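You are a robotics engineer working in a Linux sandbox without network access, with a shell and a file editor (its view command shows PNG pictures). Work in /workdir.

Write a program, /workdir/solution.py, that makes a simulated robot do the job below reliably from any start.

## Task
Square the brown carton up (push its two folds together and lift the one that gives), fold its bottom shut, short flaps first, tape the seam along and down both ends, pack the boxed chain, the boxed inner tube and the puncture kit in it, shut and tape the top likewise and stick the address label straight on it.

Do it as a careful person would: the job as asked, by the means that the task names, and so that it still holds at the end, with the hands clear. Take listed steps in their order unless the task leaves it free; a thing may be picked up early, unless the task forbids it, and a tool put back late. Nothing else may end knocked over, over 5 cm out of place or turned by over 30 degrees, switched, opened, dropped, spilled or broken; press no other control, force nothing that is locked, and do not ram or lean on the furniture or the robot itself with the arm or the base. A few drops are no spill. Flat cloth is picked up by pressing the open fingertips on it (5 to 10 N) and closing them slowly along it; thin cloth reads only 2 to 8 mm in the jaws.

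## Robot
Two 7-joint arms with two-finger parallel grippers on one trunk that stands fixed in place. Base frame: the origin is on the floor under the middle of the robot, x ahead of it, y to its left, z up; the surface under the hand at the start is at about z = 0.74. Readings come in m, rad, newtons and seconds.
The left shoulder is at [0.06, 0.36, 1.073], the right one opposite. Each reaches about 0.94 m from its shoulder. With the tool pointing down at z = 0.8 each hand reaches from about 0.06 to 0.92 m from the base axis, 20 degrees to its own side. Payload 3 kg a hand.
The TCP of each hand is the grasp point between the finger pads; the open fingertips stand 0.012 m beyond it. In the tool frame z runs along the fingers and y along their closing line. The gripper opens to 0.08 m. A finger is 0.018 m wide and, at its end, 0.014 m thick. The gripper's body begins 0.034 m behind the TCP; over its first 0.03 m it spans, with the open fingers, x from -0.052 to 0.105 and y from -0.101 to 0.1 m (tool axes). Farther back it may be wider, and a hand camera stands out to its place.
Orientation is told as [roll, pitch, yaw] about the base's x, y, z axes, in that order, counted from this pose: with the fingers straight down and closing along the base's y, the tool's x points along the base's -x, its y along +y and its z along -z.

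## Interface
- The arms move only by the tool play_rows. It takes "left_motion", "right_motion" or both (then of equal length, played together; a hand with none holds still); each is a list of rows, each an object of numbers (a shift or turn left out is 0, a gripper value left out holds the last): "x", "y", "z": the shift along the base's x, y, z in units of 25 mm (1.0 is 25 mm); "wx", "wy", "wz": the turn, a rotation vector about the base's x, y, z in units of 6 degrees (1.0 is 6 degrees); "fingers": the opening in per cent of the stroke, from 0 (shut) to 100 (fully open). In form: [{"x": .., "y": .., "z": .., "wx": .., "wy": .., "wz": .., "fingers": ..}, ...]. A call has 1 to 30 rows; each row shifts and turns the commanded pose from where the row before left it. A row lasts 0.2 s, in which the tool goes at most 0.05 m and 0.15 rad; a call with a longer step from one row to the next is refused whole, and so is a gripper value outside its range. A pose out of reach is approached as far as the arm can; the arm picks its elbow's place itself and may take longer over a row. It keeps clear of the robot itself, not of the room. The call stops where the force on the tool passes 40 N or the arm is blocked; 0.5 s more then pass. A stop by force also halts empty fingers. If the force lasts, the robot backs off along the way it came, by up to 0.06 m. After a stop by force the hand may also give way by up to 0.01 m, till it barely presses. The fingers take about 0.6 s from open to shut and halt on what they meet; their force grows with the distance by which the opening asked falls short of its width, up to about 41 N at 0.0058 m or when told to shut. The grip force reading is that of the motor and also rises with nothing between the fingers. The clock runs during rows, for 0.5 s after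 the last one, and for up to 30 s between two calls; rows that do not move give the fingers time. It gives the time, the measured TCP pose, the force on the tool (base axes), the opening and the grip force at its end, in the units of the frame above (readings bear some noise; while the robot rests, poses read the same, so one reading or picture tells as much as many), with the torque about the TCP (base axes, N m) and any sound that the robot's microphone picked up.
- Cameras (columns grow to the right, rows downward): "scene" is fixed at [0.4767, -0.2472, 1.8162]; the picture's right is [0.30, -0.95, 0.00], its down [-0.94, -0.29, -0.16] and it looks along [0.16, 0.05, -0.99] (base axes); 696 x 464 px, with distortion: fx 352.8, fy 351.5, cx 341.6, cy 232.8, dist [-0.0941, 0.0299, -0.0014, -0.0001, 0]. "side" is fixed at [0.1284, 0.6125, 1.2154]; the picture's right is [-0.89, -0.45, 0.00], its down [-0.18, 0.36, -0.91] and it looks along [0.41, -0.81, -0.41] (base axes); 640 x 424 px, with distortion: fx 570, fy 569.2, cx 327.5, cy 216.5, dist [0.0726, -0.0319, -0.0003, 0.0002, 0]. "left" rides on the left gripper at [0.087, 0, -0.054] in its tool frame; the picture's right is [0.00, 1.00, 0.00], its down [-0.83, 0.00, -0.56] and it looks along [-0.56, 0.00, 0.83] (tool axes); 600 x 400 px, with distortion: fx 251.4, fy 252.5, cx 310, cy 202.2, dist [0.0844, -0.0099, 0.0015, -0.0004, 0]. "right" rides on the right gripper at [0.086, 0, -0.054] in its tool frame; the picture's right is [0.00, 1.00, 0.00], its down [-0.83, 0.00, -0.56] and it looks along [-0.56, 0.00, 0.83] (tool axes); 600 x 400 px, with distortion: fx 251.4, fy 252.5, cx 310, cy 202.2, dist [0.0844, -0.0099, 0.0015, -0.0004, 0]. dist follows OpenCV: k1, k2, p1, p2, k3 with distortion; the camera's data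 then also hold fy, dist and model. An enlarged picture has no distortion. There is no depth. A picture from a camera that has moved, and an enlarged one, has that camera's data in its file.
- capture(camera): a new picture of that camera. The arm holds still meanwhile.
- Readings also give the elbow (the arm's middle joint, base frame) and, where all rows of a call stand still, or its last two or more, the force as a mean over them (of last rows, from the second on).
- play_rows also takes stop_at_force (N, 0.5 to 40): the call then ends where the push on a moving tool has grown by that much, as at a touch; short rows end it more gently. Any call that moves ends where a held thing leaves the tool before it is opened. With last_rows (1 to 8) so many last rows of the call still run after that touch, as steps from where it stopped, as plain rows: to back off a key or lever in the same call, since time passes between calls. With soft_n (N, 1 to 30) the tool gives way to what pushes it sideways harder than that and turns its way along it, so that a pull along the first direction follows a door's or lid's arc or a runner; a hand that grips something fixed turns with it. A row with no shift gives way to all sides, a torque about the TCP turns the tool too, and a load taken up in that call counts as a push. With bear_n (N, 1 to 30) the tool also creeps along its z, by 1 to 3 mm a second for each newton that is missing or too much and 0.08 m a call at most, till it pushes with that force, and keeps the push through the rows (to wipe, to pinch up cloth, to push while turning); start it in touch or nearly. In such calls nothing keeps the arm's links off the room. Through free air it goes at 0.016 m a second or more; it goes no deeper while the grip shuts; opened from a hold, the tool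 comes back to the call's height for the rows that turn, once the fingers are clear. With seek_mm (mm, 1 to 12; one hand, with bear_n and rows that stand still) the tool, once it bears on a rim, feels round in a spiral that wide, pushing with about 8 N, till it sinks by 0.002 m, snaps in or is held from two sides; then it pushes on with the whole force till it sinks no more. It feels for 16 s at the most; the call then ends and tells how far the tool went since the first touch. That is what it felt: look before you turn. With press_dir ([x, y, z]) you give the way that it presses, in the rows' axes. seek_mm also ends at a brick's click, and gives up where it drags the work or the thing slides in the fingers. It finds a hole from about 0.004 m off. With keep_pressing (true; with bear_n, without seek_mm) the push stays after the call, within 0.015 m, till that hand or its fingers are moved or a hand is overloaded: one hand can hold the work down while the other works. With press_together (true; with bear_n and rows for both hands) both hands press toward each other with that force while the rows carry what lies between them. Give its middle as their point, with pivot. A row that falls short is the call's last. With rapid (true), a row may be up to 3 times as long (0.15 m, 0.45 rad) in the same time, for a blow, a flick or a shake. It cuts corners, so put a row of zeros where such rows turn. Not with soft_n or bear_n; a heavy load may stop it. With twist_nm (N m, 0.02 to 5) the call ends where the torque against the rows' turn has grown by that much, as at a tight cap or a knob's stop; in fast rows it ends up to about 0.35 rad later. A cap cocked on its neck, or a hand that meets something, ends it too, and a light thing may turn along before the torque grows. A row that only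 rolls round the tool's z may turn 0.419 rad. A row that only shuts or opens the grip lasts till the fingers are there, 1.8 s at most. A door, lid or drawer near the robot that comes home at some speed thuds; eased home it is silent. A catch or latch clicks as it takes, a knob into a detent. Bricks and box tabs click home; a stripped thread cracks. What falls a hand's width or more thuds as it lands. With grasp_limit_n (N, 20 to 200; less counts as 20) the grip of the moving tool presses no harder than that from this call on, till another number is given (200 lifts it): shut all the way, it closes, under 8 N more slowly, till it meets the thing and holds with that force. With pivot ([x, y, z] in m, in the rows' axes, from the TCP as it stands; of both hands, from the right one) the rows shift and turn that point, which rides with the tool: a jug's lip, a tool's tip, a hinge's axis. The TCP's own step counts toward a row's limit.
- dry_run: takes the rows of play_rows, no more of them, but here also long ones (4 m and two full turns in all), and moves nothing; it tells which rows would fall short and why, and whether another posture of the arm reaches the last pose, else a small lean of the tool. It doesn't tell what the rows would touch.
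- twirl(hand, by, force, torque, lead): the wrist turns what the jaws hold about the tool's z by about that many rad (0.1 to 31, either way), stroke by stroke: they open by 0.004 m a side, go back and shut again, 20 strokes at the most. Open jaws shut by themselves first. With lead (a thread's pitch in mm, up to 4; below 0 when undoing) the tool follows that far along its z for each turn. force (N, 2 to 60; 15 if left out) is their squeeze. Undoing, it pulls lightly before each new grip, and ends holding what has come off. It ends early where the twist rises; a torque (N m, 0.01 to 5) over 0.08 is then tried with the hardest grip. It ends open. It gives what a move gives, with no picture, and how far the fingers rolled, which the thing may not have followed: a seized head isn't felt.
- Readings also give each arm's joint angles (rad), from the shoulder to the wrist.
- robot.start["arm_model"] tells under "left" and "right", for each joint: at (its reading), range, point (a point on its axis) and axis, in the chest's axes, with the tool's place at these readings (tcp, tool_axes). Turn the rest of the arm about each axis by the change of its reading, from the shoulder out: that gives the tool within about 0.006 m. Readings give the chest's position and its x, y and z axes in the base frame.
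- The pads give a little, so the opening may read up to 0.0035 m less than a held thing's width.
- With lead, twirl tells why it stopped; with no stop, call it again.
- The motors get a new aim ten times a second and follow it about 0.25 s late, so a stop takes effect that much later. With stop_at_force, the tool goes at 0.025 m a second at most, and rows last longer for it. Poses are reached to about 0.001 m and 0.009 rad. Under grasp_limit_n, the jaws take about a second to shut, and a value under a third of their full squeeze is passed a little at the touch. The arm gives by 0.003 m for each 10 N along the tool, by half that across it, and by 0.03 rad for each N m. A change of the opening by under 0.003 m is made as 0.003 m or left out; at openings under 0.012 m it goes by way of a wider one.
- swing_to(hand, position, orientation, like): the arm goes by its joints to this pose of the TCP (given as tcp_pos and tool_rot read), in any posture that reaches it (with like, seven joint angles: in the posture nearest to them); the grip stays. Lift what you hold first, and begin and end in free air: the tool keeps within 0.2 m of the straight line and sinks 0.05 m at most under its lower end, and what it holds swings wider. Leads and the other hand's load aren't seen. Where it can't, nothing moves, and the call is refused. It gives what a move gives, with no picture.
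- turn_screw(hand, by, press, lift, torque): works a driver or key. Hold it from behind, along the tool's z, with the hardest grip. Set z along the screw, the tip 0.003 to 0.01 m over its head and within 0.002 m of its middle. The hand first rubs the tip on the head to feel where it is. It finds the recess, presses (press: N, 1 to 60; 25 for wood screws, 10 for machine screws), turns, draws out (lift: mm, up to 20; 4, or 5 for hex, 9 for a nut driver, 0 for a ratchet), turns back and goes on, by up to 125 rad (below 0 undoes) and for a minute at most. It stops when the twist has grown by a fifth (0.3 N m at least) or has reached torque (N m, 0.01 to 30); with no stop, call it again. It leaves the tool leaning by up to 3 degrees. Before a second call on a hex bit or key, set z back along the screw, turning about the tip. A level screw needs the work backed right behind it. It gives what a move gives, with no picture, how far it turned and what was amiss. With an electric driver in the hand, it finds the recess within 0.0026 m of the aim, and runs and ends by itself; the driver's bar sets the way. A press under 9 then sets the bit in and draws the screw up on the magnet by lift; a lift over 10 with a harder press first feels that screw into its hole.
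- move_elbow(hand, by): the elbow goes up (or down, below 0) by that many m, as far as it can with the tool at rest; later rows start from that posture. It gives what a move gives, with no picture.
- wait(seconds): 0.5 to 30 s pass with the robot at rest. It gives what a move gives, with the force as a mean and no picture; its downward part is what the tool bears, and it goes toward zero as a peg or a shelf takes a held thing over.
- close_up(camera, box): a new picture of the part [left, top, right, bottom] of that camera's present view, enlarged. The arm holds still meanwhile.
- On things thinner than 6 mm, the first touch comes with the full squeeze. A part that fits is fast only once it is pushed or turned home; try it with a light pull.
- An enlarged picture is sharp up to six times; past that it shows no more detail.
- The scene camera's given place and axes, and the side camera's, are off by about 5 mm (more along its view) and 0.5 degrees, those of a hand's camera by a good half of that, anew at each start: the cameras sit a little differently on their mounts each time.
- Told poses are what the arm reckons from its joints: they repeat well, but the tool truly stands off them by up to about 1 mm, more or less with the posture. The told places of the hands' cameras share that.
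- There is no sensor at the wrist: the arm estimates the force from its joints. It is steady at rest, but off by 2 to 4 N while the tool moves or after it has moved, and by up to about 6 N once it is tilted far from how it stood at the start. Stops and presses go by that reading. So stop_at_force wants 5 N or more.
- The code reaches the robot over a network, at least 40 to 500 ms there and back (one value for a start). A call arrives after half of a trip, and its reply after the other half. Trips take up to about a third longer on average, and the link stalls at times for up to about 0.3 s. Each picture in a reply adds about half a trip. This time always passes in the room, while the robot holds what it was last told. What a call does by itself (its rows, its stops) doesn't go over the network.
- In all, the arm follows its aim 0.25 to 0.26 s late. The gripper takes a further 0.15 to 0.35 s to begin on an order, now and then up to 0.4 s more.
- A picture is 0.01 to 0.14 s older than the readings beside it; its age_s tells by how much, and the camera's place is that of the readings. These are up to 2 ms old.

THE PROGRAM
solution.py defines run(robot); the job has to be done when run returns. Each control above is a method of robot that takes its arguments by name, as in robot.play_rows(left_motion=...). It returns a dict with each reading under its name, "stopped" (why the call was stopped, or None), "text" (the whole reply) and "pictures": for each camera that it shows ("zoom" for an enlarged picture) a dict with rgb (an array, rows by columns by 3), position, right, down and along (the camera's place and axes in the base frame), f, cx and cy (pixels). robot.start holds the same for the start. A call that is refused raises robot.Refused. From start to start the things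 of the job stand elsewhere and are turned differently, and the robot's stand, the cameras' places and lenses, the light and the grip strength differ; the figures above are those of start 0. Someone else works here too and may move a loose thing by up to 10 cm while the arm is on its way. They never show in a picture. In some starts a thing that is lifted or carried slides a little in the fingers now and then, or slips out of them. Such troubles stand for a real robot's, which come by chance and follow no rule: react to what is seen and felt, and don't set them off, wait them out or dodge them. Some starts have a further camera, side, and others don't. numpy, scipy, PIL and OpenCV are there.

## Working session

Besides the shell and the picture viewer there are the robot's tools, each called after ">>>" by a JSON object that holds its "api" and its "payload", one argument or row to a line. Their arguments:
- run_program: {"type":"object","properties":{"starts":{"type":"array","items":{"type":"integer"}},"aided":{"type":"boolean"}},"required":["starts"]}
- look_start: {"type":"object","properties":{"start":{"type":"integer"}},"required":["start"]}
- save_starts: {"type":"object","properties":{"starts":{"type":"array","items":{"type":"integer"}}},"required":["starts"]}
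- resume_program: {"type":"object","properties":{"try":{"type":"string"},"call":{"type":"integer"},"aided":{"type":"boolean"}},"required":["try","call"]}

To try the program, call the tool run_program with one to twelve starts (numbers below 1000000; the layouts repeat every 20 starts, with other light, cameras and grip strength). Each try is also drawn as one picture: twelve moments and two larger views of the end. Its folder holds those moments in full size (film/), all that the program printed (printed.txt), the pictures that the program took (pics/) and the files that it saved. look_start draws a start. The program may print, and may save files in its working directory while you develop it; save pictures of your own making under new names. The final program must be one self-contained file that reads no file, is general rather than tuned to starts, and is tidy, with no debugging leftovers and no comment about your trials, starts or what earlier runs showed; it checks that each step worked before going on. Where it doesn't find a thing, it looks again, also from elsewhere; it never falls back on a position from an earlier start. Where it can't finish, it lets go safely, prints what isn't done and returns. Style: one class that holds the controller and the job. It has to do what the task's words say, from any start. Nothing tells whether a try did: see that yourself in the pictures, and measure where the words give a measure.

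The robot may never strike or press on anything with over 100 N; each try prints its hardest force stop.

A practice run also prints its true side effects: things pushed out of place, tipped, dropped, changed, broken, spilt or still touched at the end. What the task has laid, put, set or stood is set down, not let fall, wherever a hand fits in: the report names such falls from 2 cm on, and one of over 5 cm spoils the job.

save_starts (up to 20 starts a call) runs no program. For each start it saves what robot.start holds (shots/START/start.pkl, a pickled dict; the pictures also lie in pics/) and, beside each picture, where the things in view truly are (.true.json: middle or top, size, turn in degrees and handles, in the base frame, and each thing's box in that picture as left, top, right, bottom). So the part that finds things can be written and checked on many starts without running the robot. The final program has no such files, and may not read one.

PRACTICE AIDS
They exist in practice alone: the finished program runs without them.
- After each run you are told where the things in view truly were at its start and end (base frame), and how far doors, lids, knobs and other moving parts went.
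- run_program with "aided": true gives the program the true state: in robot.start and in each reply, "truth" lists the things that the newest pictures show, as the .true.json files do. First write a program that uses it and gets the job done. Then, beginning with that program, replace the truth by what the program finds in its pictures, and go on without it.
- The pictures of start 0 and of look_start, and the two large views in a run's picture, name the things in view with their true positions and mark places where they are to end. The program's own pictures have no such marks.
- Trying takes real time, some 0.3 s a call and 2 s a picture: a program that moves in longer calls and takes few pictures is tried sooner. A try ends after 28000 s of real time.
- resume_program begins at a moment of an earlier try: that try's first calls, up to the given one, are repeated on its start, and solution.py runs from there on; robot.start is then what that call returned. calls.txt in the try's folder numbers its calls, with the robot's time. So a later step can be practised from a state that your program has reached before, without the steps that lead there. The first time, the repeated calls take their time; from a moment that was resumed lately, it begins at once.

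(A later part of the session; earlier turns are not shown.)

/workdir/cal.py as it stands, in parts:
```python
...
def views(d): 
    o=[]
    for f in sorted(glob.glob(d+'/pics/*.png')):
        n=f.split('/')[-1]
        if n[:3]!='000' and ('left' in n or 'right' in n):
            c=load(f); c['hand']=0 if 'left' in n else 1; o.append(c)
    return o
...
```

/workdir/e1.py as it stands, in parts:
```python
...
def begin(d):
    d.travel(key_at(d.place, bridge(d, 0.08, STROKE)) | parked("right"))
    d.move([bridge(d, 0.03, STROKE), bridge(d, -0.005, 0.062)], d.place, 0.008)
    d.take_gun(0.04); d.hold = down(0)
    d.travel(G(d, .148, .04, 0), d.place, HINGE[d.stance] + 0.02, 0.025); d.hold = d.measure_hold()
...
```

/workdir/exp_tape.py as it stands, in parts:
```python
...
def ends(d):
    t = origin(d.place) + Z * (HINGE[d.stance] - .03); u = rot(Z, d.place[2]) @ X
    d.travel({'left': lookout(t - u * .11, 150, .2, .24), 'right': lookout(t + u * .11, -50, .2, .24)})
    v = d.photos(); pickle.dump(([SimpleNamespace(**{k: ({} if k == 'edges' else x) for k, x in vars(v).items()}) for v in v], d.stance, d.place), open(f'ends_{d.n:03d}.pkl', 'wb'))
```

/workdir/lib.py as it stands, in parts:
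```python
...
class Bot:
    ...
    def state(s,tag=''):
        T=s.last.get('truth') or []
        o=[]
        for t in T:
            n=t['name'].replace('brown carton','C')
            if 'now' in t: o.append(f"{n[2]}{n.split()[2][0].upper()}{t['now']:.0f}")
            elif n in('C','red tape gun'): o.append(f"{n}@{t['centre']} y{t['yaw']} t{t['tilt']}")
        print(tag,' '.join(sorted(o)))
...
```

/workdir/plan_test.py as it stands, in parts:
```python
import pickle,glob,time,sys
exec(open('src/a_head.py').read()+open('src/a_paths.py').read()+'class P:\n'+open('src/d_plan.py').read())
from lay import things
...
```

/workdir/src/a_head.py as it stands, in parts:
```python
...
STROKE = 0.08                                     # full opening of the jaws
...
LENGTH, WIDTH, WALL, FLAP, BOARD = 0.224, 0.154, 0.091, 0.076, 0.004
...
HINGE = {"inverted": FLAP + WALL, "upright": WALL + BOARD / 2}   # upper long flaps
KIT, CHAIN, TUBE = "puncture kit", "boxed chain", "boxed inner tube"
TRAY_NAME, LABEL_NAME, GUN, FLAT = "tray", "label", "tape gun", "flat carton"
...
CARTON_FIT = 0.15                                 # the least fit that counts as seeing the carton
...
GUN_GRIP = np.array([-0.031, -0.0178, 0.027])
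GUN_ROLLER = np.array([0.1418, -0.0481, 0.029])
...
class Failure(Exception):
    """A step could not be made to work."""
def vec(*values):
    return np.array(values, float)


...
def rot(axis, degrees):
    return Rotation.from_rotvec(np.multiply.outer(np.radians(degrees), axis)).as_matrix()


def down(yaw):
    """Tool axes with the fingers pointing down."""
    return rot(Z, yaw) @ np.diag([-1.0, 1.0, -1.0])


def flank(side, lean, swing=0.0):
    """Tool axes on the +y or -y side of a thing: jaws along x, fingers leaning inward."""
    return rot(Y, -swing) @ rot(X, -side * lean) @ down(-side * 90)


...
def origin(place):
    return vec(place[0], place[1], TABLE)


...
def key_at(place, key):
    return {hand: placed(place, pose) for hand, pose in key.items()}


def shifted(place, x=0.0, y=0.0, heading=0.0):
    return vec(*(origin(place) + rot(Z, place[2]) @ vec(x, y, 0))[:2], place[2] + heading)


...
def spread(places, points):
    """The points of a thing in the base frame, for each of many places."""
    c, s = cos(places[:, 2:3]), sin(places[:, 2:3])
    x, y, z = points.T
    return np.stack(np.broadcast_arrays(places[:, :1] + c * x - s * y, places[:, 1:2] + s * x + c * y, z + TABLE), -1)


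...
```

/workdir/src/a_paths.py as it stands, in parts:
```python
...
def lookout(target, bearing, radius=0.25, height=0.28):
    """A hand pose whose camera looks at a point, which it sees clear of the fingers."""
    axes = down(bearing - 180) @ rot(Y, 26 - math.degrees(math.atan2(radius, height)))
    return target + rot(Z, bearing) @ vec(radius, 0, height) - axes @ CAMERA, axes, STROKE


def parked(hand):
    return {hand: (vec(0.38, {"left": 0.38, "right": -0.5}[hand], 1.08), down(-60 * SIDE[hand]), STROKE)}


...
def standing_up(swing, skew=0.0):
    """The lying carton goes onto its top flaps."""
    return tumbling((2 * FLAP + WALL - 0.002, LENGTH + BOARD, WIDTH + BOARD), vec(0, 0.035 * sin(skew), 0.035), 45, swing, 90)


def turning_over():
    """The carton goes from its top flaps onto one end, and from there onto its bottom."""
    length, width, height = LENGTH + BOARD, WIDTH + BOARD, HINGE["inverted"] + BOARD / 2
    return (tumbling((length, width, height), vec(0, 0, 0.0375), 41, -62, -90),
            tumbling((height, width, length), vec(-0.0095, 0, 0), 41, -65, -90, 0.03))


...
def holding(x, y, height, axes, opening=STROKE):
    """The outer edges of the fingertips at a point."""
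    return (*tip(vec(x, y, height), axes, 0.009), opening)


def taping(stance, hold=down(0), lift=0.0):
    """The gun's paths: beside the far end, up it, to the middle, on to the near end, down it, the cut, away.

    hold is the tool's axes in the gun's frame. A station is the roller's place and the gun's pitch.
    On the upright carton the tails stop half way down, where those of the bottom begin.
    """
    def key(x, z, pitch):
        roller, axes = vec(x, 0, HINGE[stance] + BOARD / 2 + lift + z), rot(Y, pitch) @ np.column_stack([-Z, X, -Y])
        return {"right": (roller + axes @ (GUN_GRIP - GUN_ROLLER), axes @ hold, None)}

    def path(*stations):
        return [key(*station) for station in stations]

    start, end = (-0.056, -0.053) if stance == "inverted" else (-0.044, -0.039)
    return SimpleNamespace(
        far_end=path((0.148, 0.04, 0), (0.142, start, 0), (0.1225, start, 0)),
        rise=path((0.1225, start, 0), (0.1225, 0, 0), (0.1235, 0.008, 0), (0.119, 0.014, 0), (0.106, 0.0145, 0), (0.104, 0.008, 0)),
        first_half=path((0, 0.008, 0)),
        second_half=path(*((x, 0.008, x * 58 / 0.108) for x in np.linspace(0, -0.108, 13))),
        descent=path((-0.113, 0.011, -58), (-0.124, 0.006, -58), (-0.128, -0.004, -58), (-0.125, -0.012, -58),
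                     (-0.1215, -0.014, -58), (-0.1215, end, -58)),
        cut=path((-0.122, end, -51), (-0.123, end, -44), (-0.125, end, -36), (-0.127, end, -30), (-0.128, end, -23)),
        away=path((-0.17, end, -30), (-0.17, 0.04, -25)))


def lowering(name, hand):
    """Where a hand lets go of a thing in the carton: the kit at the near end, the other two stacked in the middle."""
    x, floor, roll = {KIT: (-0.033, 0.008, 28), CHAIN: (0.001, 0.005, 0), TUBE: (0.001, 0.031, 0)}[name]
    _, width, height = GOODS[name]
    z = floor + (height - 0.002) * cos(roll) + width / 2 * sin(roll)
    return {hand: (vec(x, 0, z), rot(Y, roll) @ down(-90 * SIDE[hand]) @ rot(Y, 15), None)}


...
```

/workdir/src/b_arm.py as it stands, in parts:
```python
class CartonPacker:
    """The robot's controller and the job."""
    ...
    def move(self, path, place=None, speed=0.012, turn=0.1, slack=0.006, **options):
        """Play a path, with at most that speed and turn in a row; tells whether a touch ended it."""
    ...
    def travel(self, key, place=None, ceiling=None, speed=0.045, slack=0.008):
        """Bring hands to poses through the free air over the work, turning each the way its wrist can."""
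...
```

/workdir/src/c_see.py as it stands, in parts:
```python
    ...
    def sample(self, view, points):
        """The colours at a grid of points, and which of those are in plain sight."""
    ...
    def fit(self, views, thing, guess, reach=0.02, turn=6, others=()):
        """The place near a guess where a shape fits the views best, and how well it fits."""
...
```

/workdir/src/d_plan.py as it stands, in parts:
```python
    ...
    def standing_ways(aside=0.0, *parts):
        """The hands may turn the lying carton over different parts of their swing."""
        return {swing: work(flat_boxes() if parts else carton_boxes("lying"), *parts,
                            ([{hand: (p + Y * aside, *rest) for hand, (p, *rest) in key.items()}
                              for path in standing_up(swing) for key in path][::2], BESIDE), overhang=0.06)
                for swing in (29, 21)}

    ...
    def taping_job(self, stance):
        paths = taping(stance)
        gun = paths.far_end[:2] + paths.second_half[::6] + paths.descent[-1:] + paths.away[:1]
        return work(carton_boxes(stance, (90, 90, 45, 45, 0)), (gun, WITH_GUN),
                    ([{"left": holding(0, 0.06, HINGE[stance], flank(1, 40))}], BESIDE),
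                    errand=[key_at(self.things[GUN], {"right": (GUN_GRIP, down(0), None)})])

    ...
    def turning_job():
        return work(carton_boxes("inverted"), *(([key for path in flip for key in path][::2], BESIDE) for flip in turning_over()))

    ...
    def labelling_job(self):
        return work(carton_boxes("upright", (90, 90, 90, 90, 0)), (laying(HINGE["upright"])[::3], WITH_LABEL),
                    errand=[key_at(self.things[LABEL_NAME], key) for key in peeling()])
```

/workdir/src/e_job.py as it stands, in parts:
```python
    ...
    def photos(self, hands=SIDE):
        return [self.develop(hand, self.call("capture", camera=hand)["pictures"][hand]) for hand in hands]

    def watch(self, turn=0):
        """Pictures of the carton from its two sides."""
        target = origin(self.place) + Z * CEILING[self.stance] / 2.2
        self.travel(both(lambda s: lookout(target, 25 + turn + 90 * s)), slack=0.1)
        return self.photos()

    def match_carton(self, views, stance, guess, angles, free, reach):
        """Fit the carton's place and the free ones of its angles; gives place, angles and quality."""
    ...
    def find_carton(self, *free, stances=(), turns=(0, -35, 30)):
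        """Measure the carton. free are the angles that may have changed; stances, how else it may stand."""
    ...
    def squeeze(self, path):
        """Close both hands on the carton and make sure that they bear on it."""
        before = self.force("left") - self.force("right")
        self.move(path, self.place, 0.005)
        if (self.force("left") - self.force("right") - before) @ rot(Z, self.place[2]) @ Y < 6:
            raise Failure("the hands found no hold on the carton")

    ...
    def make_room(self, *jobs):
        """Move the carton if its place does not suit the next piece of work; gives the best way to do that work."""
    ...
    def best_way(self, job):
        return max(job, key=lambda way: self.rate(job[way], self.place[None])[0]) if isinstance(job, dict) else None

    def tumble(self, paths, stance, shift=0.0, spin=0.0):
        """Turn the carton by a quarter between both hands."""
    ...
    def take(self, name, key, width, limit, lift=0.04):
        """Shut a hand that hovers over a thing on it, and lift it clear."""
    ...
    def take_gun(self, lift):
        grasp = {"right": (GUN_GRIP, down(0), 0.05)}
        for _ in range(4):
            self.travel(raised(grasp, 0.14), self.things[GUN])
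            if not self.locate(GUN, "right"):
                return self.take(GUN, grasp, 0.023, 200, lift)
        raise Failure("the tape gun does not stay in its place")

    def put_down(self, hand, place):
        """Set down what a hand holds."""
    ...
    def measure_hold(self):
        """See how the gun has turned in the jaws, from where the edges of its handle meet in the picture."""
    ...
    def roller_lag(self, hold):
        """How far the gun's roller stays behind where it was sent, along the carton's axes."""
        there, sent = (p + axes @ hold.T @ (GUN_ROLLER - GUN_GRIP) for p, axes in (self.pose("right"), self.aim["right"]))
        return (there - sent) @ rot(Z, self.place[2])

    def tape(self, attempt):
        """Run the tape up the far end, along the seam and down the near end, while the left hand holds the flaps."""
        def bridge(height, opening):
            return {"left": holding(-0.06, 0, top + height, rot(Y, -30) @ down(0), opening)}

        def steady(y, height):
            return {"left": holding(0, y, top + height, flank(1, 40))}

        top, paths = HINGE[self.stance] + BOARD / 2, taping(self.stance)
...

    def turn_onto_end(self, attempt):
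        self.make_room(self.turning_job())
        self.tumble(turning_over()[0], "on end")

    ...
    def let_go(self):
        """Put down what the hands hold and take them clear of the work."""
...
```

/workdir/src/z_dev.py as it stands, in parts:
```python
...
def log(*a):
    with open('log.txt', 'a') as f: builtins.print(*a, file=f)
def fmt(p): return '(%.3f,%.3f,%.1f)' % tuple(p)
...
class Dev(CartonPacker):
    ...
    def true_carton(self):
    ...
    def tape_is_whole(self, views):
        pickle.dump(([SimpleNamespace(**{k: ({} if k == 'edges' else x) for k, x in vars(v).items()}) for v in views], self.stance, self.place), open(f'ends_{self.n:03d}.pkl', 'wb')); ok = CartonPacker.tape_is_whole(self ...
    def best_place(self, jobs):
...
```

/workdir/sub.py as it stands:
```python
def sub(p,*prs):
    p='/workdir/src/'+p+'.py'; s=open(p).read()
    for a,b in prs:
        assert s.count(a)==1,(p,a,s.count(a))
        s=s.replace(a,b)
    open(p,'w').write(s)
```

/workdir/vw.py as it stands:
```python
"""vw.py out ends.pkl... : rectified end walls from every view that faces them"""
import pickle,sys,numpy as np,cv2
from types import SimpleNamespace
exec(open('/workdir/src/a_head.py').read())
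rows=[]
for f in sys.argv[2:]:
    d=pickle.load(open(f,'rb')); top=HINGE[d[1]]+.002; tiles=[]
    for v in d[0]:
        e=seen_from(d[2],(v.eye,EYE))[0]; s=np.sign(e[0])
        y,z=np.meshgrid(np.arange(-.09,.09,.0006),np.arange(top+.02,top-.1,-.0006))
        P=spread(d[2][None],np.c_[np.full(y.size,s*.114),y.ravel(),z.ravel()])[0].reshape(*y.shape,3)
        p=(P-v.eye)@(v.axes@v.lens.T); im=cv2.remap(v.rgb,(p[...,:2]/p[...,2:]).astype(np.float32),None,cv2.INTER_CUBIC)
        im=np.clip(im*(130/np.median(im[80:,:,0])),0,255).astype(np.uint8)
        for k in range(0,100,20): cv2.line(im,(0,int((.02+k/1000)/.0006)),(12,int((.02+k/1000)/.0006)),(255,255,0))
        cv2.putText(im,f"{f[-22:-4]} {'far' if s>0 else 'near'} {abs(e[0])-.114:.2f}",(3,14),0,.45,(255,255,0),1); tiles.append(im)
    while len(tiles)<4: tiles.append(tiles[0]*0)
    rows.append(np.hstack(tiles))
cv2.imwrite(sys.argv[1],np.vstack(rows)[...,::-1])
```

>>> {"api": "resume_program", "payload": {
  "try": "051_start10",
  "call": 101,
  "aided": true
}}

```text
start 10: the program ran to its end; ended at 378 s after 60 calls; force stops 0; side effects: none; picture: runs/057_start10/film.png
truly, at the start (base frame, m): brown carton middle [0.633, -0.061, 0.742], turned -70.0 degrees; boxed chain middle [0.592, 0.245, 0.757], turned 1.0 degrees; brown carton inside top [0.596, -0.074, 0.819], turned -70.0 degrees; boxed inner tube middle [0.591, 0.325, 0.766], turned 1.0 degrees; puncture kit middle [0.594, 0.165, 0.756], turned 1.0 degrees; address label middle [0.797, -0.349, 0.815], turned -97.0 degrees; order tray middle [0.592, 0.245, 0.747], turned -89.0 degrees; brown carton back bottom flap middle [0.605, -0.23, 0.751], turned to 0.3 degrees (shut 90.0, open 0.0); brown carton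 right bottom flap middle [0.621, -0.262, 0.744], turned to -0.0 degrees (shut 90.0, open 0.0); brown carton back wall middle [0.684, -0.202, 0.751], turned to 178.0 degrees (shut 90.0, open 0.0); brown carton front bottom flap middle [0.554, -0.089, 0.742], turned to 0.0 degrees (shut 90.0, open 0.0); brown carton right wall middle [0.696, -0.235, 0.744], turned to 2.0 degrees (shut 90.0, open 0.0); brown carton left bottom flap middle [0.546, -0.055, 0.749], turned to 0.0 degrees (shut 90.0, open 0.0); red tape gun middle [0.602, -0.485, 0.769], turned -102.0 degrees; brown carton left wall middle [0.621, -0.028, 0.749], turned to 2.0 degrees (shut 90.0, open 0.0); brown carton back top flap middle [0.763, -0.173, 0.751], turned to 0.0 degrees (shut 90.0, open 0.0)
truly, at the end (base frame, m): brown carton middle [0.623, 0.034, 0.861], turned 180.0 degrees; boxed chain middle [0.592, 0.245, 0.757], turned 1.0 degrees; brown carton inside top [0.623, -0.043, 0.901], turned 180.0 degrees; boxed inner tube middle [0.591, 0.325, 0.766], turned 1.0 degrees; puncture kit middle [0.594, 0.165, 0.756], turned 1.0 degrees; address label middle [0.797, -0.349, 0.815], turned -97.0 degrees; brown carton left bottom flap middle [0.694, -0.042, 0.903], turned to 89.9 degrees (shut 90.0, open 0.0); brown carton right bottom flap middle [0.546, -0.045, 0.903], turned to 90.7 degrees (shut 90.0, open 0.0); brown carton left wall middle [0.732, -0.043, 0.861], turned to 87.5 degrees (shut 90.0, open 0.0); brown carton right wall middle [0.508, -0.043, 0.861], turned to 87.5 degrees (shut 90.0, open 0.0); brown carton back bottom flap middle [0.617, -0.082, 0.907], turned to 90.2 degrees (shut 90.0, open 0.0); brown carton front bottom flap middle [0.623, -0.005, 0.907], turned to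 90.1 degrees (shut 90.0, open 0.0); brown carton back wall middle [0.617, -0.12, 0.861], turned to 92.5 degrees (shut 90.0, open 0.0); brown carton left top flap middle [0.732, -0.043, 0.782], turned to 0.0 degrees (shut 90.0, open 0.0); brown carton right top flap middle [0.508, -0.043, 0.782], turned to -0.0 degrees (shut 90.0, open 0.0); brown carton back top flap middle [0.617, -0.119, 0.778], turned to 0.8 degrees (shut 90.0, open 0.0)
truly, parts that move: brown carton back bottom flap turns from 90 (shut) to 0 (open) degrees: 0.3 at the start, 0.3 to 90.3 on the way, 90.2 at the end; brown carton right bottom flap turns from 90 (shut) to 0 (open) degrees: -0 at the start, -0 to 90.8 on the way, 90.7 at the end; brown carton back wall turns from 90 (shut) to 0 (open) degrees: 178 at the start, 92.5 to 178 on the way, 92.5 at the end; brown carton front bottom flap turns from 90 (shut) to 0 (open) degrees: 0 at the start, 0 to 90.2 on the way, 90.1 at the end; brown carton right wall turns from 90 (shut) to 0 (open) degrees: 2 at the start, 2 to 87.5 on the way, 87.5 at the end; brown carton left bottom flap turns from 90 (shut) to 0 (open) degrees: 0 at the start, 0 to 90.1 on the way, 89.9 at the end; brown carton left wall turns from 90 (shut) to 0 (open) degrees: 2 at the start, 2 to 87.5 on the way, 87.5 at the end; brown carton back top flap turns from 90 (shut) to 0 (open) degrees: 0 at the start, 0 to 0.8 on the way, 0.8 at the end
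```

```bash
cd /workdir && grep -v "text call" runs/057_start10/log.txt | sed 's/  */ /g' | cut -c1-170; python3 vw.py v/a.png runs/057_start10/ends*.pkl
```

```text
 rec[107] tape gun (0.604,-0.545,-101.9) q0.54 err [ 0.7 -2. 0.1]
 sag [1.3 0.7] true 91 grip 21.1
115 (0.142, -0.056, 0.0) lag [0.4 0.5] true [139 -3 -52] p1 g 0.0221 F [-1.7 -4.9] Ty -0.06 L [-0. 11.] [0.621, 0.029] 
116 (0.126, -0.056, 0.0) lag [ 1.7 -0.1] true [123 -3 -53] p1 g 0.0221 F [-1.8 -5.1] Ty 0.03 L [ 1. 10.] [0.621, 0.029] 
 SLIDE 117 tape gun [-29.5 16.4 -2.7 22.1] -> [-27.9 20.8 -3. 23.8] yaw -179.0 tilt 90
117 (0.126, -0.056, 0.0, 8.0) lag [ 5.9 -1.1] true [125 -4 -54] p1 g 0.0238 F [ 2.1 -5.4] Ty -0.77 L [-1. 11.] [0.621, 0.029] 
 SLIDE 118 tape gun [-27.9 20.8 -3. 23.8] -> [-27.6 24.7 -2.5 26.3] yaw 100.0 tilt 93
118 (0.126, -0.056, 0.0, 16.0) lag [ 8.7 -2. ] true [123 -4 -55] p2 g 0.0263 F [ 4.8 -4.9] Ty -1.34 L [-3. 12.] [0.62, 0.029] 
 SLIDE 119 tape gun [-27.6 24.7 -2.5 26.3] -> [-28.6 27.6 -2. 28.8] yaw 99.0 tilt 94
119 (0.126, -0.056, 0.0, 22.0) lag [10.6 -2.8] true [123 -4 -58] p2 g 0.0288 F [ 4.8 -4.1] Ty -1.35 L [-5. 12.] [0.619, 0.029] 
120 (0.126, -0.046, 0.0, 22.0) lag [ 9.8 -2.9] true [123 -3 -48] p2 g 0.0291 F [ 4.6 -5.4] Ty -1.34 L [-4. 11.] [0.619, 0.029] 
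121 (0.126, -0.036, 0.0, 22.0) lag [ 9.4 -3.2] true [124 -4 -39] p2 g 0.0291 F [ 4.4 -6.8] Ty -1.22 L [-4. 12.] [0.619, 0.029] rip
122 (0.126, -0.026, 0.0, 22.0) lag [ 9.3 -3.3] true [124 -4 -29] p2 g 0.0291 F [ 5.8 -6.3] Ty -1.15 L [-4. 11.] [0.619, 0.029] 
123 (0.126, -0.016, 0.0, 22.0) lag [ 9.3 -2.9] true [125 -4 -18] p2 g 0.0291 F [ 5.3 -5.9] Ty -1.25 L [-4. 12.] [0.619, 0.029] rip
124 (0.126, -0.006, 0.0, 22.0) lag [ 9.2 -3.6] true [124 -4 -9] p2 g 0.0291 F [ 5. -6.3] Ty -1.27 L [-4. 11.] [0.619, 0.029] 
 SLIDE 125 tape gun [-28.6 27.6 -2. 28.8] -> [-33.3 24.3 -0.6 25.5] yaw 89.0 tilt 94
125 (0.126, -0.006, 0.0, 11.0) lag [ 2.2 -0. ] true [124 -1 -11] p1 g 0.0255 F [ 0. -4.1] Ty -0.3 L [-4. 12.] [0.619, 0.029] 
 SLIDE 126 tape gun [-33.3 24.3 -0.6 25.5] -> [-39.5 17.5 -0.6 22.1] yaw 81.0 tilt 95
126 (0.126, -0.006, 0.0, 0.0) lag [0.5 0.5] true [123 0 -13] p1 g 0.0221 F [-2.7 -5. ] Ty 0.04 L [-4. 11.] [0.619, 0.029] 
127 (0.104, 0.008, 0.0) lag [ 3. 11.3] true [104 -1 12] p0 g 0.0221 F [ 2.2 15.1] Ty 0.02 L [-3. 10.] [0.619, 0.029] rip
128 (0.0, 0.008, 0.0) lag [0.6 5.5] true [-11 -1 12] p4 g 0.0227 F [-0. 7.5] Ty 0.24 L [-3. 10.] [0.619, 0.029] rip, rip
 SLIDE 130 tape gun [-39.5 17.5 -0.6 22.1] -> [-35.9 15.7 -1.2 22.7] yaw 123.0 tilt 94
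132 (-0.108, 0.008, -58.0) lag [0.6 2.3] true [-102 -2 12] p-59 g 0.0224 F [-2.7 -0.3] Ty -0.52 L [-2. 7.] [0.619, 0.03] rip, rip, rip
133 (-0.128, -0.008, -66.0) lag [-1.2 -0.8] true [-129 -2 -14] p-64 g 0.0221 F [-4.8 -4.6] Ty 0.46 L [-0. 6.] [0.62, 0.03] 
134 (-0.126, -0.008, -66.0, -5.0) lag [-2.2 -1.9] true [-126 -2 -13] p-64 g 0.0232 F [-6.9 -5.4] Ty 0.62 L [2. 5.] [0.622, 0.03] rip
 SLIDE 135 tape gun [-35.9 15.7 -1.2 22.7] -> [-38.1 12.5 -1.6 24.4] yaw -4.0 tilt 91
135 (-0.126, -0.008, -66.0, -10.0) lag [-1.5 -2.4] true [-122 -2 -9] p-66 g 0.0244 F [-7.2 -4.7] Ty 0.62 L [2. 5.] [0.622, 0.032] 
136 (-0.126, -0.008, -66.0, -14.0) lag [-1.9 -1.9] true [-122 -2 -7] p-67 g 0.0258 F [-7.8 -5.6] Ty 0.74 L [2. 6.] [0.623, 0.032] 
137 (-0.126, -0.018, -66.0, -14.0) lag [-1.9 -1.3] true [-122 -2 -17] p-67 g 0.0258 F [-7.2 -3.8] Ty 0.56 L [2. 5.] [0.623, 0.032] 
138 (-0.126, -0.028, -66.0, -14.0) lag [-1.8 -1.2] true [-120 -2 -25] p-68 g 0.0258 F [-7.2 -3.7] Ty 0.6 L [3. 4.] [0.623, 0.032] rip
139 (-0.126, -0.038, -66.0, -14.0) lag [-1.7 -1.1] true [-122 -2 -37] p-67 g 0.0258 F [-8. -4.1] Ty 0.65 L [3. 5.] [0.623, 0.032] 
140 (-0.126, -0.048, -66.0, -14.0) lag [-1.8 -1.1] true [-121 -3 -47] p-67 g 0.0258 F [-6.3 -4.7] Ty 0.8 L [2. 5.] [0.623, 0.032] rip
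141 (-0.126, -0.054, -66.0, -14.0) lag [-1.6 -1.7] true [-122 -2 -53] p-67 g 0.0258 F [-7.9 -4.7] Ty 0.7 L [2. 5.] [0.623, 0.032] 
142 (-0.126, -0.054, -62.0, -8.0) lag [1.3 1.5] true [-129 -3 -65] p-58 g 0.0258 F [-3. -4.8] Ty 0.19 L [2. 4.] [0.623, 0.032] 
143 (-0.126, -0.054, -55.0, -4.0) lag [0.8 1. ] true [-140 -3 -71] p-47 g 0.0258 F [-1.9 -4.9] Ty 0.2 L [1. 6.] [0.623, 0.032] 
144 (-0.126, -0.054, -48.0, -3.0) lag [0.9 0.3] true [-145 -2 -72] p-39 g 0.0255 F [-1.8 -4.7] Ty 0.13 L [1. 5.] [0.623, 0.032] 
145 (-0.126, -0.054, -42.0, -3.0) lag [0.2 0.6] true [-143 -3 -68] p-34 g 0.0252 F [-2.7 -4.6] Ty 0.13 L [0. 6.] [0.623, 0.032] 
146 (-0.126, -0.054, -36.0, -3.0) lag [0.8 0.1] true [-138 -2 -65] p-30 g 0.0244 F [-2.4 -4.7] Ty 0.16 L [1. 5.] [0.623, 0.032] 
147 (-0.126, -0.054, -30.0, -3.0) lag [-1.6 0.8] true [-137 -3 -62] p-25 g 0.0241 F [-6.8 -3.1] Ty 0.25 L [1. 5.] [0.623, 0.032] 
148 (-0.126, -0.054, -24.0, -3.0) lag [-4.3 1.6] true [-142 -2 -60] p-19 g 0.0241 F [-12.5 4.9] Ty 0.58 L [2. 4.] [0.624, 0.034] 
 SLIDE 149 tape gun [-38.1 12.5 -1.6 24.4] -> [-38.3 16.2 -1.9 22.4] yaw -3.0 tilt 91
149 (-0.17, 0.04, -25.0) lag [2.2 0.5] true [-172 -2 33] p-23 g 0.0224 F [-1.8 -5.5] Ty 0.09 L [0. 5.] [0.624, 0.033] snap
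 SLIDE 151 tape gun [-38.3 16.2 -1.9 22.4] -> [-38.2 16.4 8.4 22.1] yaw -102.0 tilt 16
 SLIDE 153 tape gun [-38.2 16.4 8.4 22.1] -> [-39.2 16.8 1.6 22.1] yaw -102.0 tilt 4
 tape False seam 0.31 [0.03 0.03 0.01 0.7 0.68 0.7 ]
END call 161 t378 real 122
```

View /workdir/v/a.png

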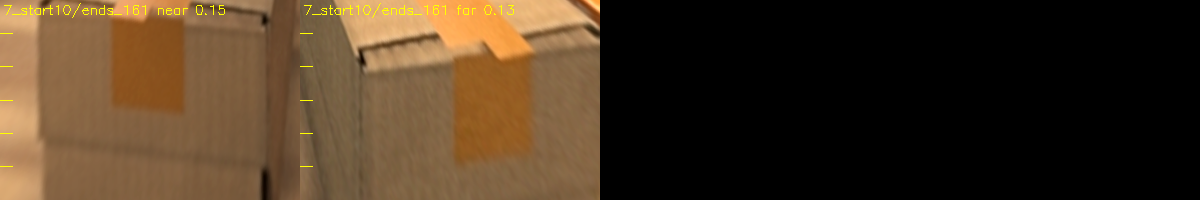

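```bash
cd /workdir
python3 - <<'E'
import re
s=open('src/a_paths.py').read()
a=s.index('def taping('); b=s.index('def lowering(')
s=s[:a]+'''def taping(stance, hold=down(0), twist=17.0, slide=0.0):
    """The gun's paths: beside the far end, up it, to the middle, on to the near end, down it, the cut, away.

    hold is the tool's axes in the gun's frame, and slide how far the gun has slid out of the jaws.
    A station is the roller's place, the gun's pitch and how far the hand rolls on beyond that:
    the handle then wedges between the jaws, which is what presses the roller on an end wall.
    On the upright carton the tails stop half way down, where those of the bottom begin.
    """
    def key(x, z, pitch, roll=0.0):
        roller, axes = vec(x, 0, HINGE[stance] + BOARD / 2 + z), rot(Y, pitch) @ np.column_stack([-Z, X, -Y])
        return {"right": (roller + axes @ (GUN_GRIP - GUN_ROLLER - X * slide), rot(Y, roll) @ axes @ hold, None)}

    def path(*stations):
        return [key(*station) for station in stations]

    wall, back = (LENGTH + BOARD) / 2 + 0.012, -0.7 * twist
    start, end = (-0.054, -0.054) if stance == "inverted" else (-0.042, -0.041)
    return SimpleNamespace(
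        far_end=path((wall + 0.022, 0.04, 0), (wall + 0.016, start, 0), (wall - 0.004, start, 0)),
        rise=path((wall, start, 0, twist), (wall, -0.004, 0, twist)),
        corner=path((wall, -0.006, 0), (wall, 0, 0), (0.124, 0.009, 0), (0.119, 0.0145, 0), (0.106, 0.0145, 0), (0.104, 0.008, 0)),
        first_half=path((0.104, 0.008, 0), (0, 0.008, 0)),
        second_half=path(*((-0.108 * part, 0.008 - 0.0025 * part, -58 * part) for part in np.linspace(0, 1, 13))),
        descent=path((-0.113, 0.012, -60), (-wall, 0.008, -63), (-wall - 0.005, -0.002, -66), (-wall - 0.002, -0.008, -66),
                     (-wall, -0.008, -66, back), (-wall, end, -66, back)),
        cut=path(*((-wall - gap, end, pitch, back) for gap, pitch in ((0, -54), (0.001, -42), (0.003, -36), (0.005, -30), (0.007, -24)))),
        away=path((-0.18, end, -30, back), (-0.18, 0.04, -25)))


'''+s[b:]
open('src/a_paths.py','w').write(s)

s=open('src/e_job.py').read()
a=s.index('    def tape(self, attempt):'); b=s.index('    def turn_onto_end(')
s=s[:a]+'''    def feel_far_wall(self, hold):
        """Touch the far end with the roller; gives the carton's place as felt."""
        paths, place = taping(self.stance, hold), self.place
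        self.move(paths.far_end[:2], place, 0.02)
        for _ in range(4):
            self.move(paths.far_end[2:], place, 0.005)
            lag = self.roller_lag(hold)[0]
            place = shifted(place, max(lag, 0) - 0.005)
            if lag > 0.002:
                return place
        raise Failure("the gun found no wall")

    def tape(self, attempt):
        """Run the tape up the far end, along the seam and down the near end, while the left hand holds the flaps."""
        def bridge(height, opening):
            return {"left": holding(-0.06, 0, top + height, rot(Y, -30) @ down(0), opening)}

        def steady(y, height):
            return {"left": holding(0, y, top + height, flank(1, 40))}

        top = HINGE[self.stance] + BOARD / 2
        self.make_room(self.taping_job(self.stance), self.turning_job() if self.stance == "inverted" else self.labelling_job())
        self.travel(key_at(self.place, bridge(0.08, STROKE)) | parked("right"))
        self.move([bridge(0.03, STROKE), bridge(-0.005, 0.062)], self.place, 0.008)
        self.take_gun(0.04)
        self.travel(taping(self.stance).far_end[0], self.place, top + 0.02, 0.025)
        hold = self.measure_hold()
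        twist = np.interp(self.now["right_gripper_force"], (16, 20, 30), (22, 17, 8)) + 2 * attempt
        place, slide = self.feel_far_wall(hold), 0.0004 * (twist - 3)
        self.move(taping(self.stance, hold, twist).rise, place, 0.005, 0.06)
        self.move(taping(self.stance, hold, twist, slide).corner, place, 0.005, 0.06)
        slide += np.clip(self.roller_lag(hold)[2] - 0.004, -0.005, 0.01)
        paths = taping(self.stance, hold, twist, slide)
        self.move(paths.first_half, place, 0.009)
        self.move([bridge(0.03, None)], place, 0.01)
        position, axes, _ = bridge(0.06, None)["left"]
        self.move([{"left": (position + vec(-0.03, 0.17, 0), axes, None)}, steady(0.17, 0.05), steady(0.06, 0.02)], place, 0.035, 0.14)
        self.move([steady(0.06, -0.006)], place, 0.006)
        self.move(paths.second_half, place, 0.012, 0.09)
        self.move(paths.descent, place, 0.005, 0.06)
        cuts = self.cuts
        for keys in (paths.cut[:2], *([key] for key in paths.cut[2:])):
            if self.cuts == cuts:
                self.move(keys, place, 0.006, 0.06)
        self.move(paths.away, place, 0.02)
        self.move([steady(0.06, 0.03), steady(0.2, 0.13)], place, 0.025)
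        self.put_down("right", self.gun_home)
        self.angles[:4] = 90
        if not self.tape_is_whole(self.find_carton() + self.look_at_ends()):
            raise Failure("the tape does not cover the seam and both ends")

    def look_at_ends(self):
        middle, along = origin(self.place) + Z * (HINGE[self.stance] - 0.02), rot(Z, self.place[2]) @ X * LENGTH / 2
        self.travel({"left": lookout(middle - along, 145, 0.18, 0.22), "right": lookout(middle + along, -50, 0.18, 0.22)}, slack=0.1)
        return self.photos()

    def band_contrast(self, view, line):
        """For each point of a line on the carton, how much the colour there differs from that on both sides of it."""
        points = line[:, None] + np.outer(np.linspace(-0.06, 0.06, 61), Y)
        rgb, seen = self.sample(view, spread(self.place[None], points.reshape(-1, 3)).reshape(points.shape))
        warmth = cv2.blur(np.log((rgb[..., 0] + 8.0) / (rgb[..., 2] + 8.0)), (3, 1))
        shifts = [(np.minimum(abs(warmth[:, i - 6] - warmth[:, i - 18]), abs(warmth[:, i + 6] - warmth[:, i + 18]))
                   * seen[:, i - 18:i + 19].all(1)) for i in range(20, 41)]
        return max(shifts, key=np.sum)

    def tape_is_whole(self, views):
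        """Whether the tape shows all along the seam and well down both ends; the last two views are of the ends."""
        top, end = HINGE[self.stance] + BOARD / 2, (LENGTH + BOARD) / 2
        seam = np.array([(x, 0, top) for x in np.linspace(-0.095, 0.095, 20)])
        contrast = np.r_[np.max([self.band_contrast(view, seam) for view in views], axis=0),
                         *(self.band_contrast(view, np.array([(s * end, 0, top - z) for z in (0.018, 0.024, 0.03)]))
                           for s, view in zip((-1, 1), views[-2:]))]
        self.contrast = contrast
        return contrast.min() > 0.15

'''+s[b:]
open('src/e_job.py','w').write(s)
from sub import sub
sub('e_job',("self.take(GUN, grasp, 0.023, 200, lift)","self.take(GUN, grasp, 0.023, 30, lift)"))
sub('d_plan',("gun = paths.far_end[:2] + paths.second_half[::6] + paths.descent[-1:] + paths.away[:1]","gun = paths.far_end[:2] + paths.rise[-1:] + paths.second_half[::6] + paths.descent[-2:] + paths.away[:1]"))
sub('z_dev',("f'seam {self.contrast[:21].min():.2f}', np.round(self.contrast[21:], 2)","f'seam {self.contrast[:20].min():.2f}', np.round(self.contrast[20:], 2)"))
E
python3 --version; cat plan_test.py pt2.py | head -60; cat vw.py; ls runs/*/ends*.pkl
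```

```text
Python 3.13.15
import pickle,glob,time,sys
exec(open('src/a_head.py').read()+open('src/a_paths.py').read()+'class P:\n'+open('src/d_plan.py').read())
from lay import things
S=pickle.load(open('shots/14/start.pkl','rb'))
def world(k):
    T=things(k); T.update(pickle.load(open(glob.glob(f'runs/04[45]_start{k}')[0]+'/truth.pkl','rb'))[0])
    o=P(); o.arms=S['arm_model']; o.chest=(vec(0,0,1.073),EYE)
    pl=lambda n,a=0:vec(*T[n]['centre'][:2],T[n]['yaw']+a)
    o.things={n:pl(n) for n in GOODS}|{TRAY_NAME:pl('order tray',90),LABEL_NAME:pl('address label',90),GUN:pl('red tape gun')}
    o.edge=round((o.things[TRAY_NAME][0]-.15-.29)/.05)*.05+.29; sh=T.get('folded orange t-shirt')
    if sh: o.edge=round((sh['centre'][0]-.42-.29)/.05)*.05+.29
    o.clutter=[(vec(o.edge+.424,sh['centre'][1] if sh else o.things[TRAY_NAME][1]+.1,.76),EYE,vec(.125,.11,.022))]
    o.flat=shifted(pl('brown carton',90),0,-.075); return o
if __name__=='__main__':
  for k in map(int,sys.argv[1:]):
    o=world(k); t0=time.time(); f=lambda p:f'({p[0]:.2f},{p[1]:.3f},{p[2]:.0f})'
    out=f'{k} edge {o.edge:.2f} tray {f(o.things[TRAY_NAME])} flat {f(o.flat)}'
    j=o.squaring_ways(); p=o.best_place([j]); out+=f' S1 {f(p)} {o.rate(j,p[None])[0]:.2f}\n    '
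    if k<10: print(out,time.time()-t0); continue
    J=[('tape',o.taping_job('inverted')),('flip',o.turning_job()),('splay',o.splaying_job())]+[(n,o.packing_ways(n)) for n in GOODS]+[('shut',o.shutting_job()),('tape',o.taping_job('upright')),('label',o.labelling_job())]
    L=[j for n,j in J]; p=None
    for i,(n,j) in enumerate(J):
        if p is None or o.rate(L[i],p[None])[0]<.2: p=o.best_place(L[i:i+2] if i==0 else L[i:i+1] if i==1 else L[i:]); out+=f' =>{f(p)}'
        out+=f' {n[-5:]} '+(','.join(f'{h[0]}{abs(y)}:{o.rate(w,p[None])[0]:.1f}' for (h,y),w in j.items()) if isinstance(j,dict) else f'{o.rate(j,p[None])[0]:.1f}')
        if n=='flip': p=shifted(p,.03)
        if n in GOODS: del o.things[n]
    print(out,f'{time.time()-t0:.0f}s',flush=True)
from plan_test import *
for k in map(int,sys.argv[1:]):
    o=world(k); f=lambda p:f'({p[0]:.2f},{p[1]:.3f},{p[2]:.0f})'
    j=o.squaring_ways(); g=o.things[GUN].copy()
    d=distance(spread(o.flat[None],outline(flat_boxes())[0]),[placed(g,b) for b in SOLIDS[GUN]]).min()
    out=f'{k} edge {o.edge:.2f} flat {f(o.flat)} gun {f(g)} d {d:.3f} now {o.rate(j,o.flat[None])[0]:.2f}'
    for sh in (0,.06):
        o.things[GUN]=g-(0,sh,0); p=o.best_place([j]); out+=f' | {f(p)} {o.rate(j,p[None])[0]:.2f}'
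    print(out,flush=True)
"""vw.py out ends.pkl... : rectified end walls from every view that faces them"""
import pickle,sys,numpy as np,cv2
from types import SimpleNamespace
exec(open('/workdir/src/a_head.py').read())
rows=[]
for f in sys.argv[2:]:
    d=pickle.load(open(f,'rb')); top=HINGE[d[1]]+.002; tiles=[]
    for v in d[0]:
        e=seen_from(d[2],(v.eye,EYE))[0]; s=np.sign(e[0])
        y,z=np.meshgrid(np.arange(-.09,.09,.0006),np.arange(top+.02,top-.1,-.0006))
        P=spread(d[2][None],np.c_[np.full(y.size,s*.114),y.ravel(),z.ravel()])[0].reshape(*y.shape,3)
        p=(P-v.eye)@(v.axes@v.lens.T); im=cv2.remap(v.rgb,(p[...,:2]/p[...,2:]).astype(np.float32),None,cv2.INTER_CUBIC)
        im=np.clip(im*(130/np.median(im[80:,:,0])),0,255).astype(np.uint8)
        for k in range(0,100,20): cv2.line(im,(0,int((.02+k/1000)/.0006)),(12,int((.02+k/1000)/.0006)),(255,255,0))
        cv2.putText(im,f"{f[-22:-4]} {'far' if s>0 else 'near'} {abs(e[0])-.114:.2f}",(3,14),0,.45,(255,255,0),1); tiles.append(im)
    while len(tiles)<4: tiles.append(tiles[0]*0)
    rows.append(np.hstack(tiles))
cv2.imwrite(sys.argv[1],np.vstack(rows)[...,::-1])
runs/050_start14/ends_273.pkl
runs/053_start10/ends_141.pkl
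runs/054_start10/ends_166.pkl
runs/056_start7/ends_171.pkl
runs/057_start10/ends_161.pkl
```

```bash
cd /workdir && python3 - <<'E'
from sub import sub
sub('a_head',("GOODS = {KIT: (0.085, 0.040, 0.024), CHAIN: (0.115, 0.052, 0.026), TUBE: (0.110, 0.045, 0.045)}","GOODS = {KIT: (0.085, 0.040, 0.024), TUBE: (0.110, 0.045, 0.045), CHAIN: (0.115, 0.052, 0.026)}"))
sub('a_paths',("CHAIN: (0.001, 0.005, 0), TUBE: (0.001, 0.031, 0)}","TUBE: (0.001, 0.005, 0), CHAIN: (0.001, 0.05, 0)}"))
sub('b_arm',("        self.cuts = 0 ","        self.former = None                                        # the carton before a change that may not have worked\n        self.cuts = 0 "))
sub('e_job',("""        contrast = np.r_[np.max([self.band_contrast(view, seam) for view in views], axis=0),
                         *(self.band_contrast(view, np.array([(s * end, 0, top - z) for z in (0.018, 0.024, 0.03)]))
                           for s, view in zip((-1, 1), views[-2:]))]
""","""        tails = [self.band_contrast(view, np.array([(s * end, 0, top - z) for z in (0.018, 0.024, 0.03)]))
                 for s, view in zip((-1, 1), views[-2:])]
        contrast = np.concatenate([np.max([self.band_contrast(view, seam) for view in views], axis=0), *tails])
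"""),
('''    def find_carton(self, *free, stances=(), turns=(0, -35, 30)):
        """Measure the carton. free are the angles that may have changed; stances, how else it may stand."""
        for turn in turns:
            views = self.watch(turn)
            for reach in (0.018, 0.13):
                fits = {stance: self.match_carton(views, stance, self.place + (0, 0, spin), self.angles, free, reach)
                        for stance, spin in ((self.stance, 0), *stances)}
                stance = max(fits, key=lambda s: fits[s][2])
                if fits[stance][2] > CARTON_FIT:
                    self.stance, (self.place, self.angles, _) = stance, fits[stance]
                    return views
        raise Failure("the carton is not to be seen")
''','''    def find_carton(self, *free):
        """Measure the carton, which may also be as it formerly was. free are the angles that may have changed."""
        states = [(self.stance, self.place, self.angles)] + [self.former] * bool(self.former)
        for turn in (0, -35, 30):
            views = self.watch(turn)
            for reach in (0.018, 0.13):
                fits = [(state[0], *self.match_carton(views, *state, free, reach)) for state in states]
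                *state, quality = max(fits, key=lambda fit: fit[3])
                if quality > CARTON_FIT:
                    self.stance, self.place, self.angles, self.former = *state, None
                    return views
        raise Failure("the carton is not to be seen")

    def expect(self, stance, place, angles):
        """Note how the carton should be after the next move; the next look decides whether it is."""
        self.former = self.stance, self.place, self.angles
        self.stance, self.place, self.angles = stance, place, vec(*angles)
'''),
('''        before = self.stance
        self.travel(approach[0], self.place)
        self.move(approach[1:], self.place)
        self.squeeze(squeeze)
        self.move(turn, self.place, 0.015, 0.08)
        self.move(land, self.place, 0.004)
        self.move(release, self.place, 0.008)
        self.place, self.stance = shifted(self.place, shift, 0, spin), stance
        if stance == "upright":
            self.angles = np.zeros(5)
        self.find_carton(4)
''','''        if self.stance == stance:
            return
        place = self.place
        self.travel(approach[0], place)
        self.move(approach[1:], place)
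        self.squeeze(squeeze)
        self.expect(stance, shifted(place, shift, 0, spin), (90 * (stance == "on end"),) * 4 + (0,))
        self.move(turn, place, 0.015, 0.08)
        self.move(land, place, 0.004)
        self.move(release, place, 0.008)
        self.find_carton(4)
        if self.stance != stance:
            raise Failure("the carton did not turn")
'''),
('''        swing, skew = self.best_way(self.standing_ways()), self.angles[4]
        self.angles[4] = -2
        self.tumble(standing_up(swing, skew), "inverted", spin=-90)
''','''        self.tumble(standing_up(self.best_way(self.standing_ways()), self.angles[4]), "inverted", spin=-90)
'''),
('''        self.move(paths.first_half, place, 0.009)
''','''        self.expect(self.stance, self.place, (90, 90, 90, 90, self.angles[4]))
        self.move(paths.first_half, place, 0.009)
'''),
('''        self.angles[:4] = 90
        if not self.tape_is_whole(self.find_carton() + self.look_at_ends()):
''','''        views = self.find_carton()
        if min(self.angles[2:4]) < 90 or not self.tape_is_whole(views + self.look_at_ends()):
'''),
('''        self.make_room(self.turning_job())
        self.tumble(turning_over()[0], "on end")''','''        if self.stance == "inverted":
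            self.make_room(self.turning_job())
        self.tumble(turning_over()[0], "on end")'''),
('''            except (Failure, self.robot.Refused) as trouble:
                self.let_go()
                if attempt == 2:
                    raise
                if self.stance != FLAT:
                    self.find_carton(0, 1, 2, 3, 4)
''','''            except (Failure, self.robot.Refused):
                self.let_go()
                if attempt == 2:
                    raise
                if self.stance in HINGE and not self.former and min(self.angles[2:4]) < 90:
                    self.find_carton(0, 1, 2, 3)
                elif self.stance != FLAT:
                    self.find_carton()
'''))
sub('z_dev',("stepno = 0; cuts = 0","stepno = 0; cuts = 0; former = None"),
("""        t0 = time.time(); p, a, q = CartonPacker.match_carton(self, views, stance, guess, angles, free, reach); tr = self.true_carton()
""","""        t0 = time.time(); p, a, q = CartonPacker.match_carton(self, views, stance, guess, angles, free, reach)
        if self.former and angles is self.former[2]: log(f'      former {stance} {fmt(p)} q{q:.2f}'); return p, a, q
        tr = self.true_carton()
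"""))
E
cat lg.sh; cat build.py; python3 build.py dev ov=0 stop=0
```

```text
#!/bin/bash
# lg.sh run : brief logs
for d in /workdir/runs/$1*; do echo "== $(basename $d)"; grep -v '^   room\|^   swing\|^   plan\|^   rec.*err\|^   see' $d/log.txt | cat - <(grep 'BAD' $d/log.txt) | awk '/^\[/{s=$1; next} {print s,$0}' | sed 's/  */ /g' | cut -c1-${2:-210}; done
"""build.py final | dev [run step] [last=N] [ov=0] [stop=0]"""
import sys,base64,pickle,glob
src=''.join(open(f'/workdir/src/{n}.py').read() for n in('a_head','a_paths','b_arm','c_see','d_plan','e_job'))
a=[x for x in sys.argv[2:] if '=' not in x]; kw=dict(x.split('=') for x in sys.argv[2:] if '=' in x)
if sys.argv[1]=='dev':
    st=b''
    if a:
        d=glob.glob(f'/workdir/runs/{a[0]}*')[0]; st=open(f'{d}/state_{int(a[1]):02d}.pkl','rb').read(); print('resume',d.split('/')[-1],'call',pickle.loads(st)['n'])
    src+=f"STATE={base64.b64encode(st)!r}\nLAST={kw.get('last',99)}\nOVERRIDE={kw.get('ov',1)}\nSTOP_ON_FAIL={kw.get('stop',1)}\n"+open('/workdir/src/z_dev.py').read()
    if 'exp' in kw: src+=open(kw['exp']).read()
compile(src,'s','exec'); open('/workdir/solution.py','w').write(src); print(len(src.splitlines()),'lines')
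1658 lines
```

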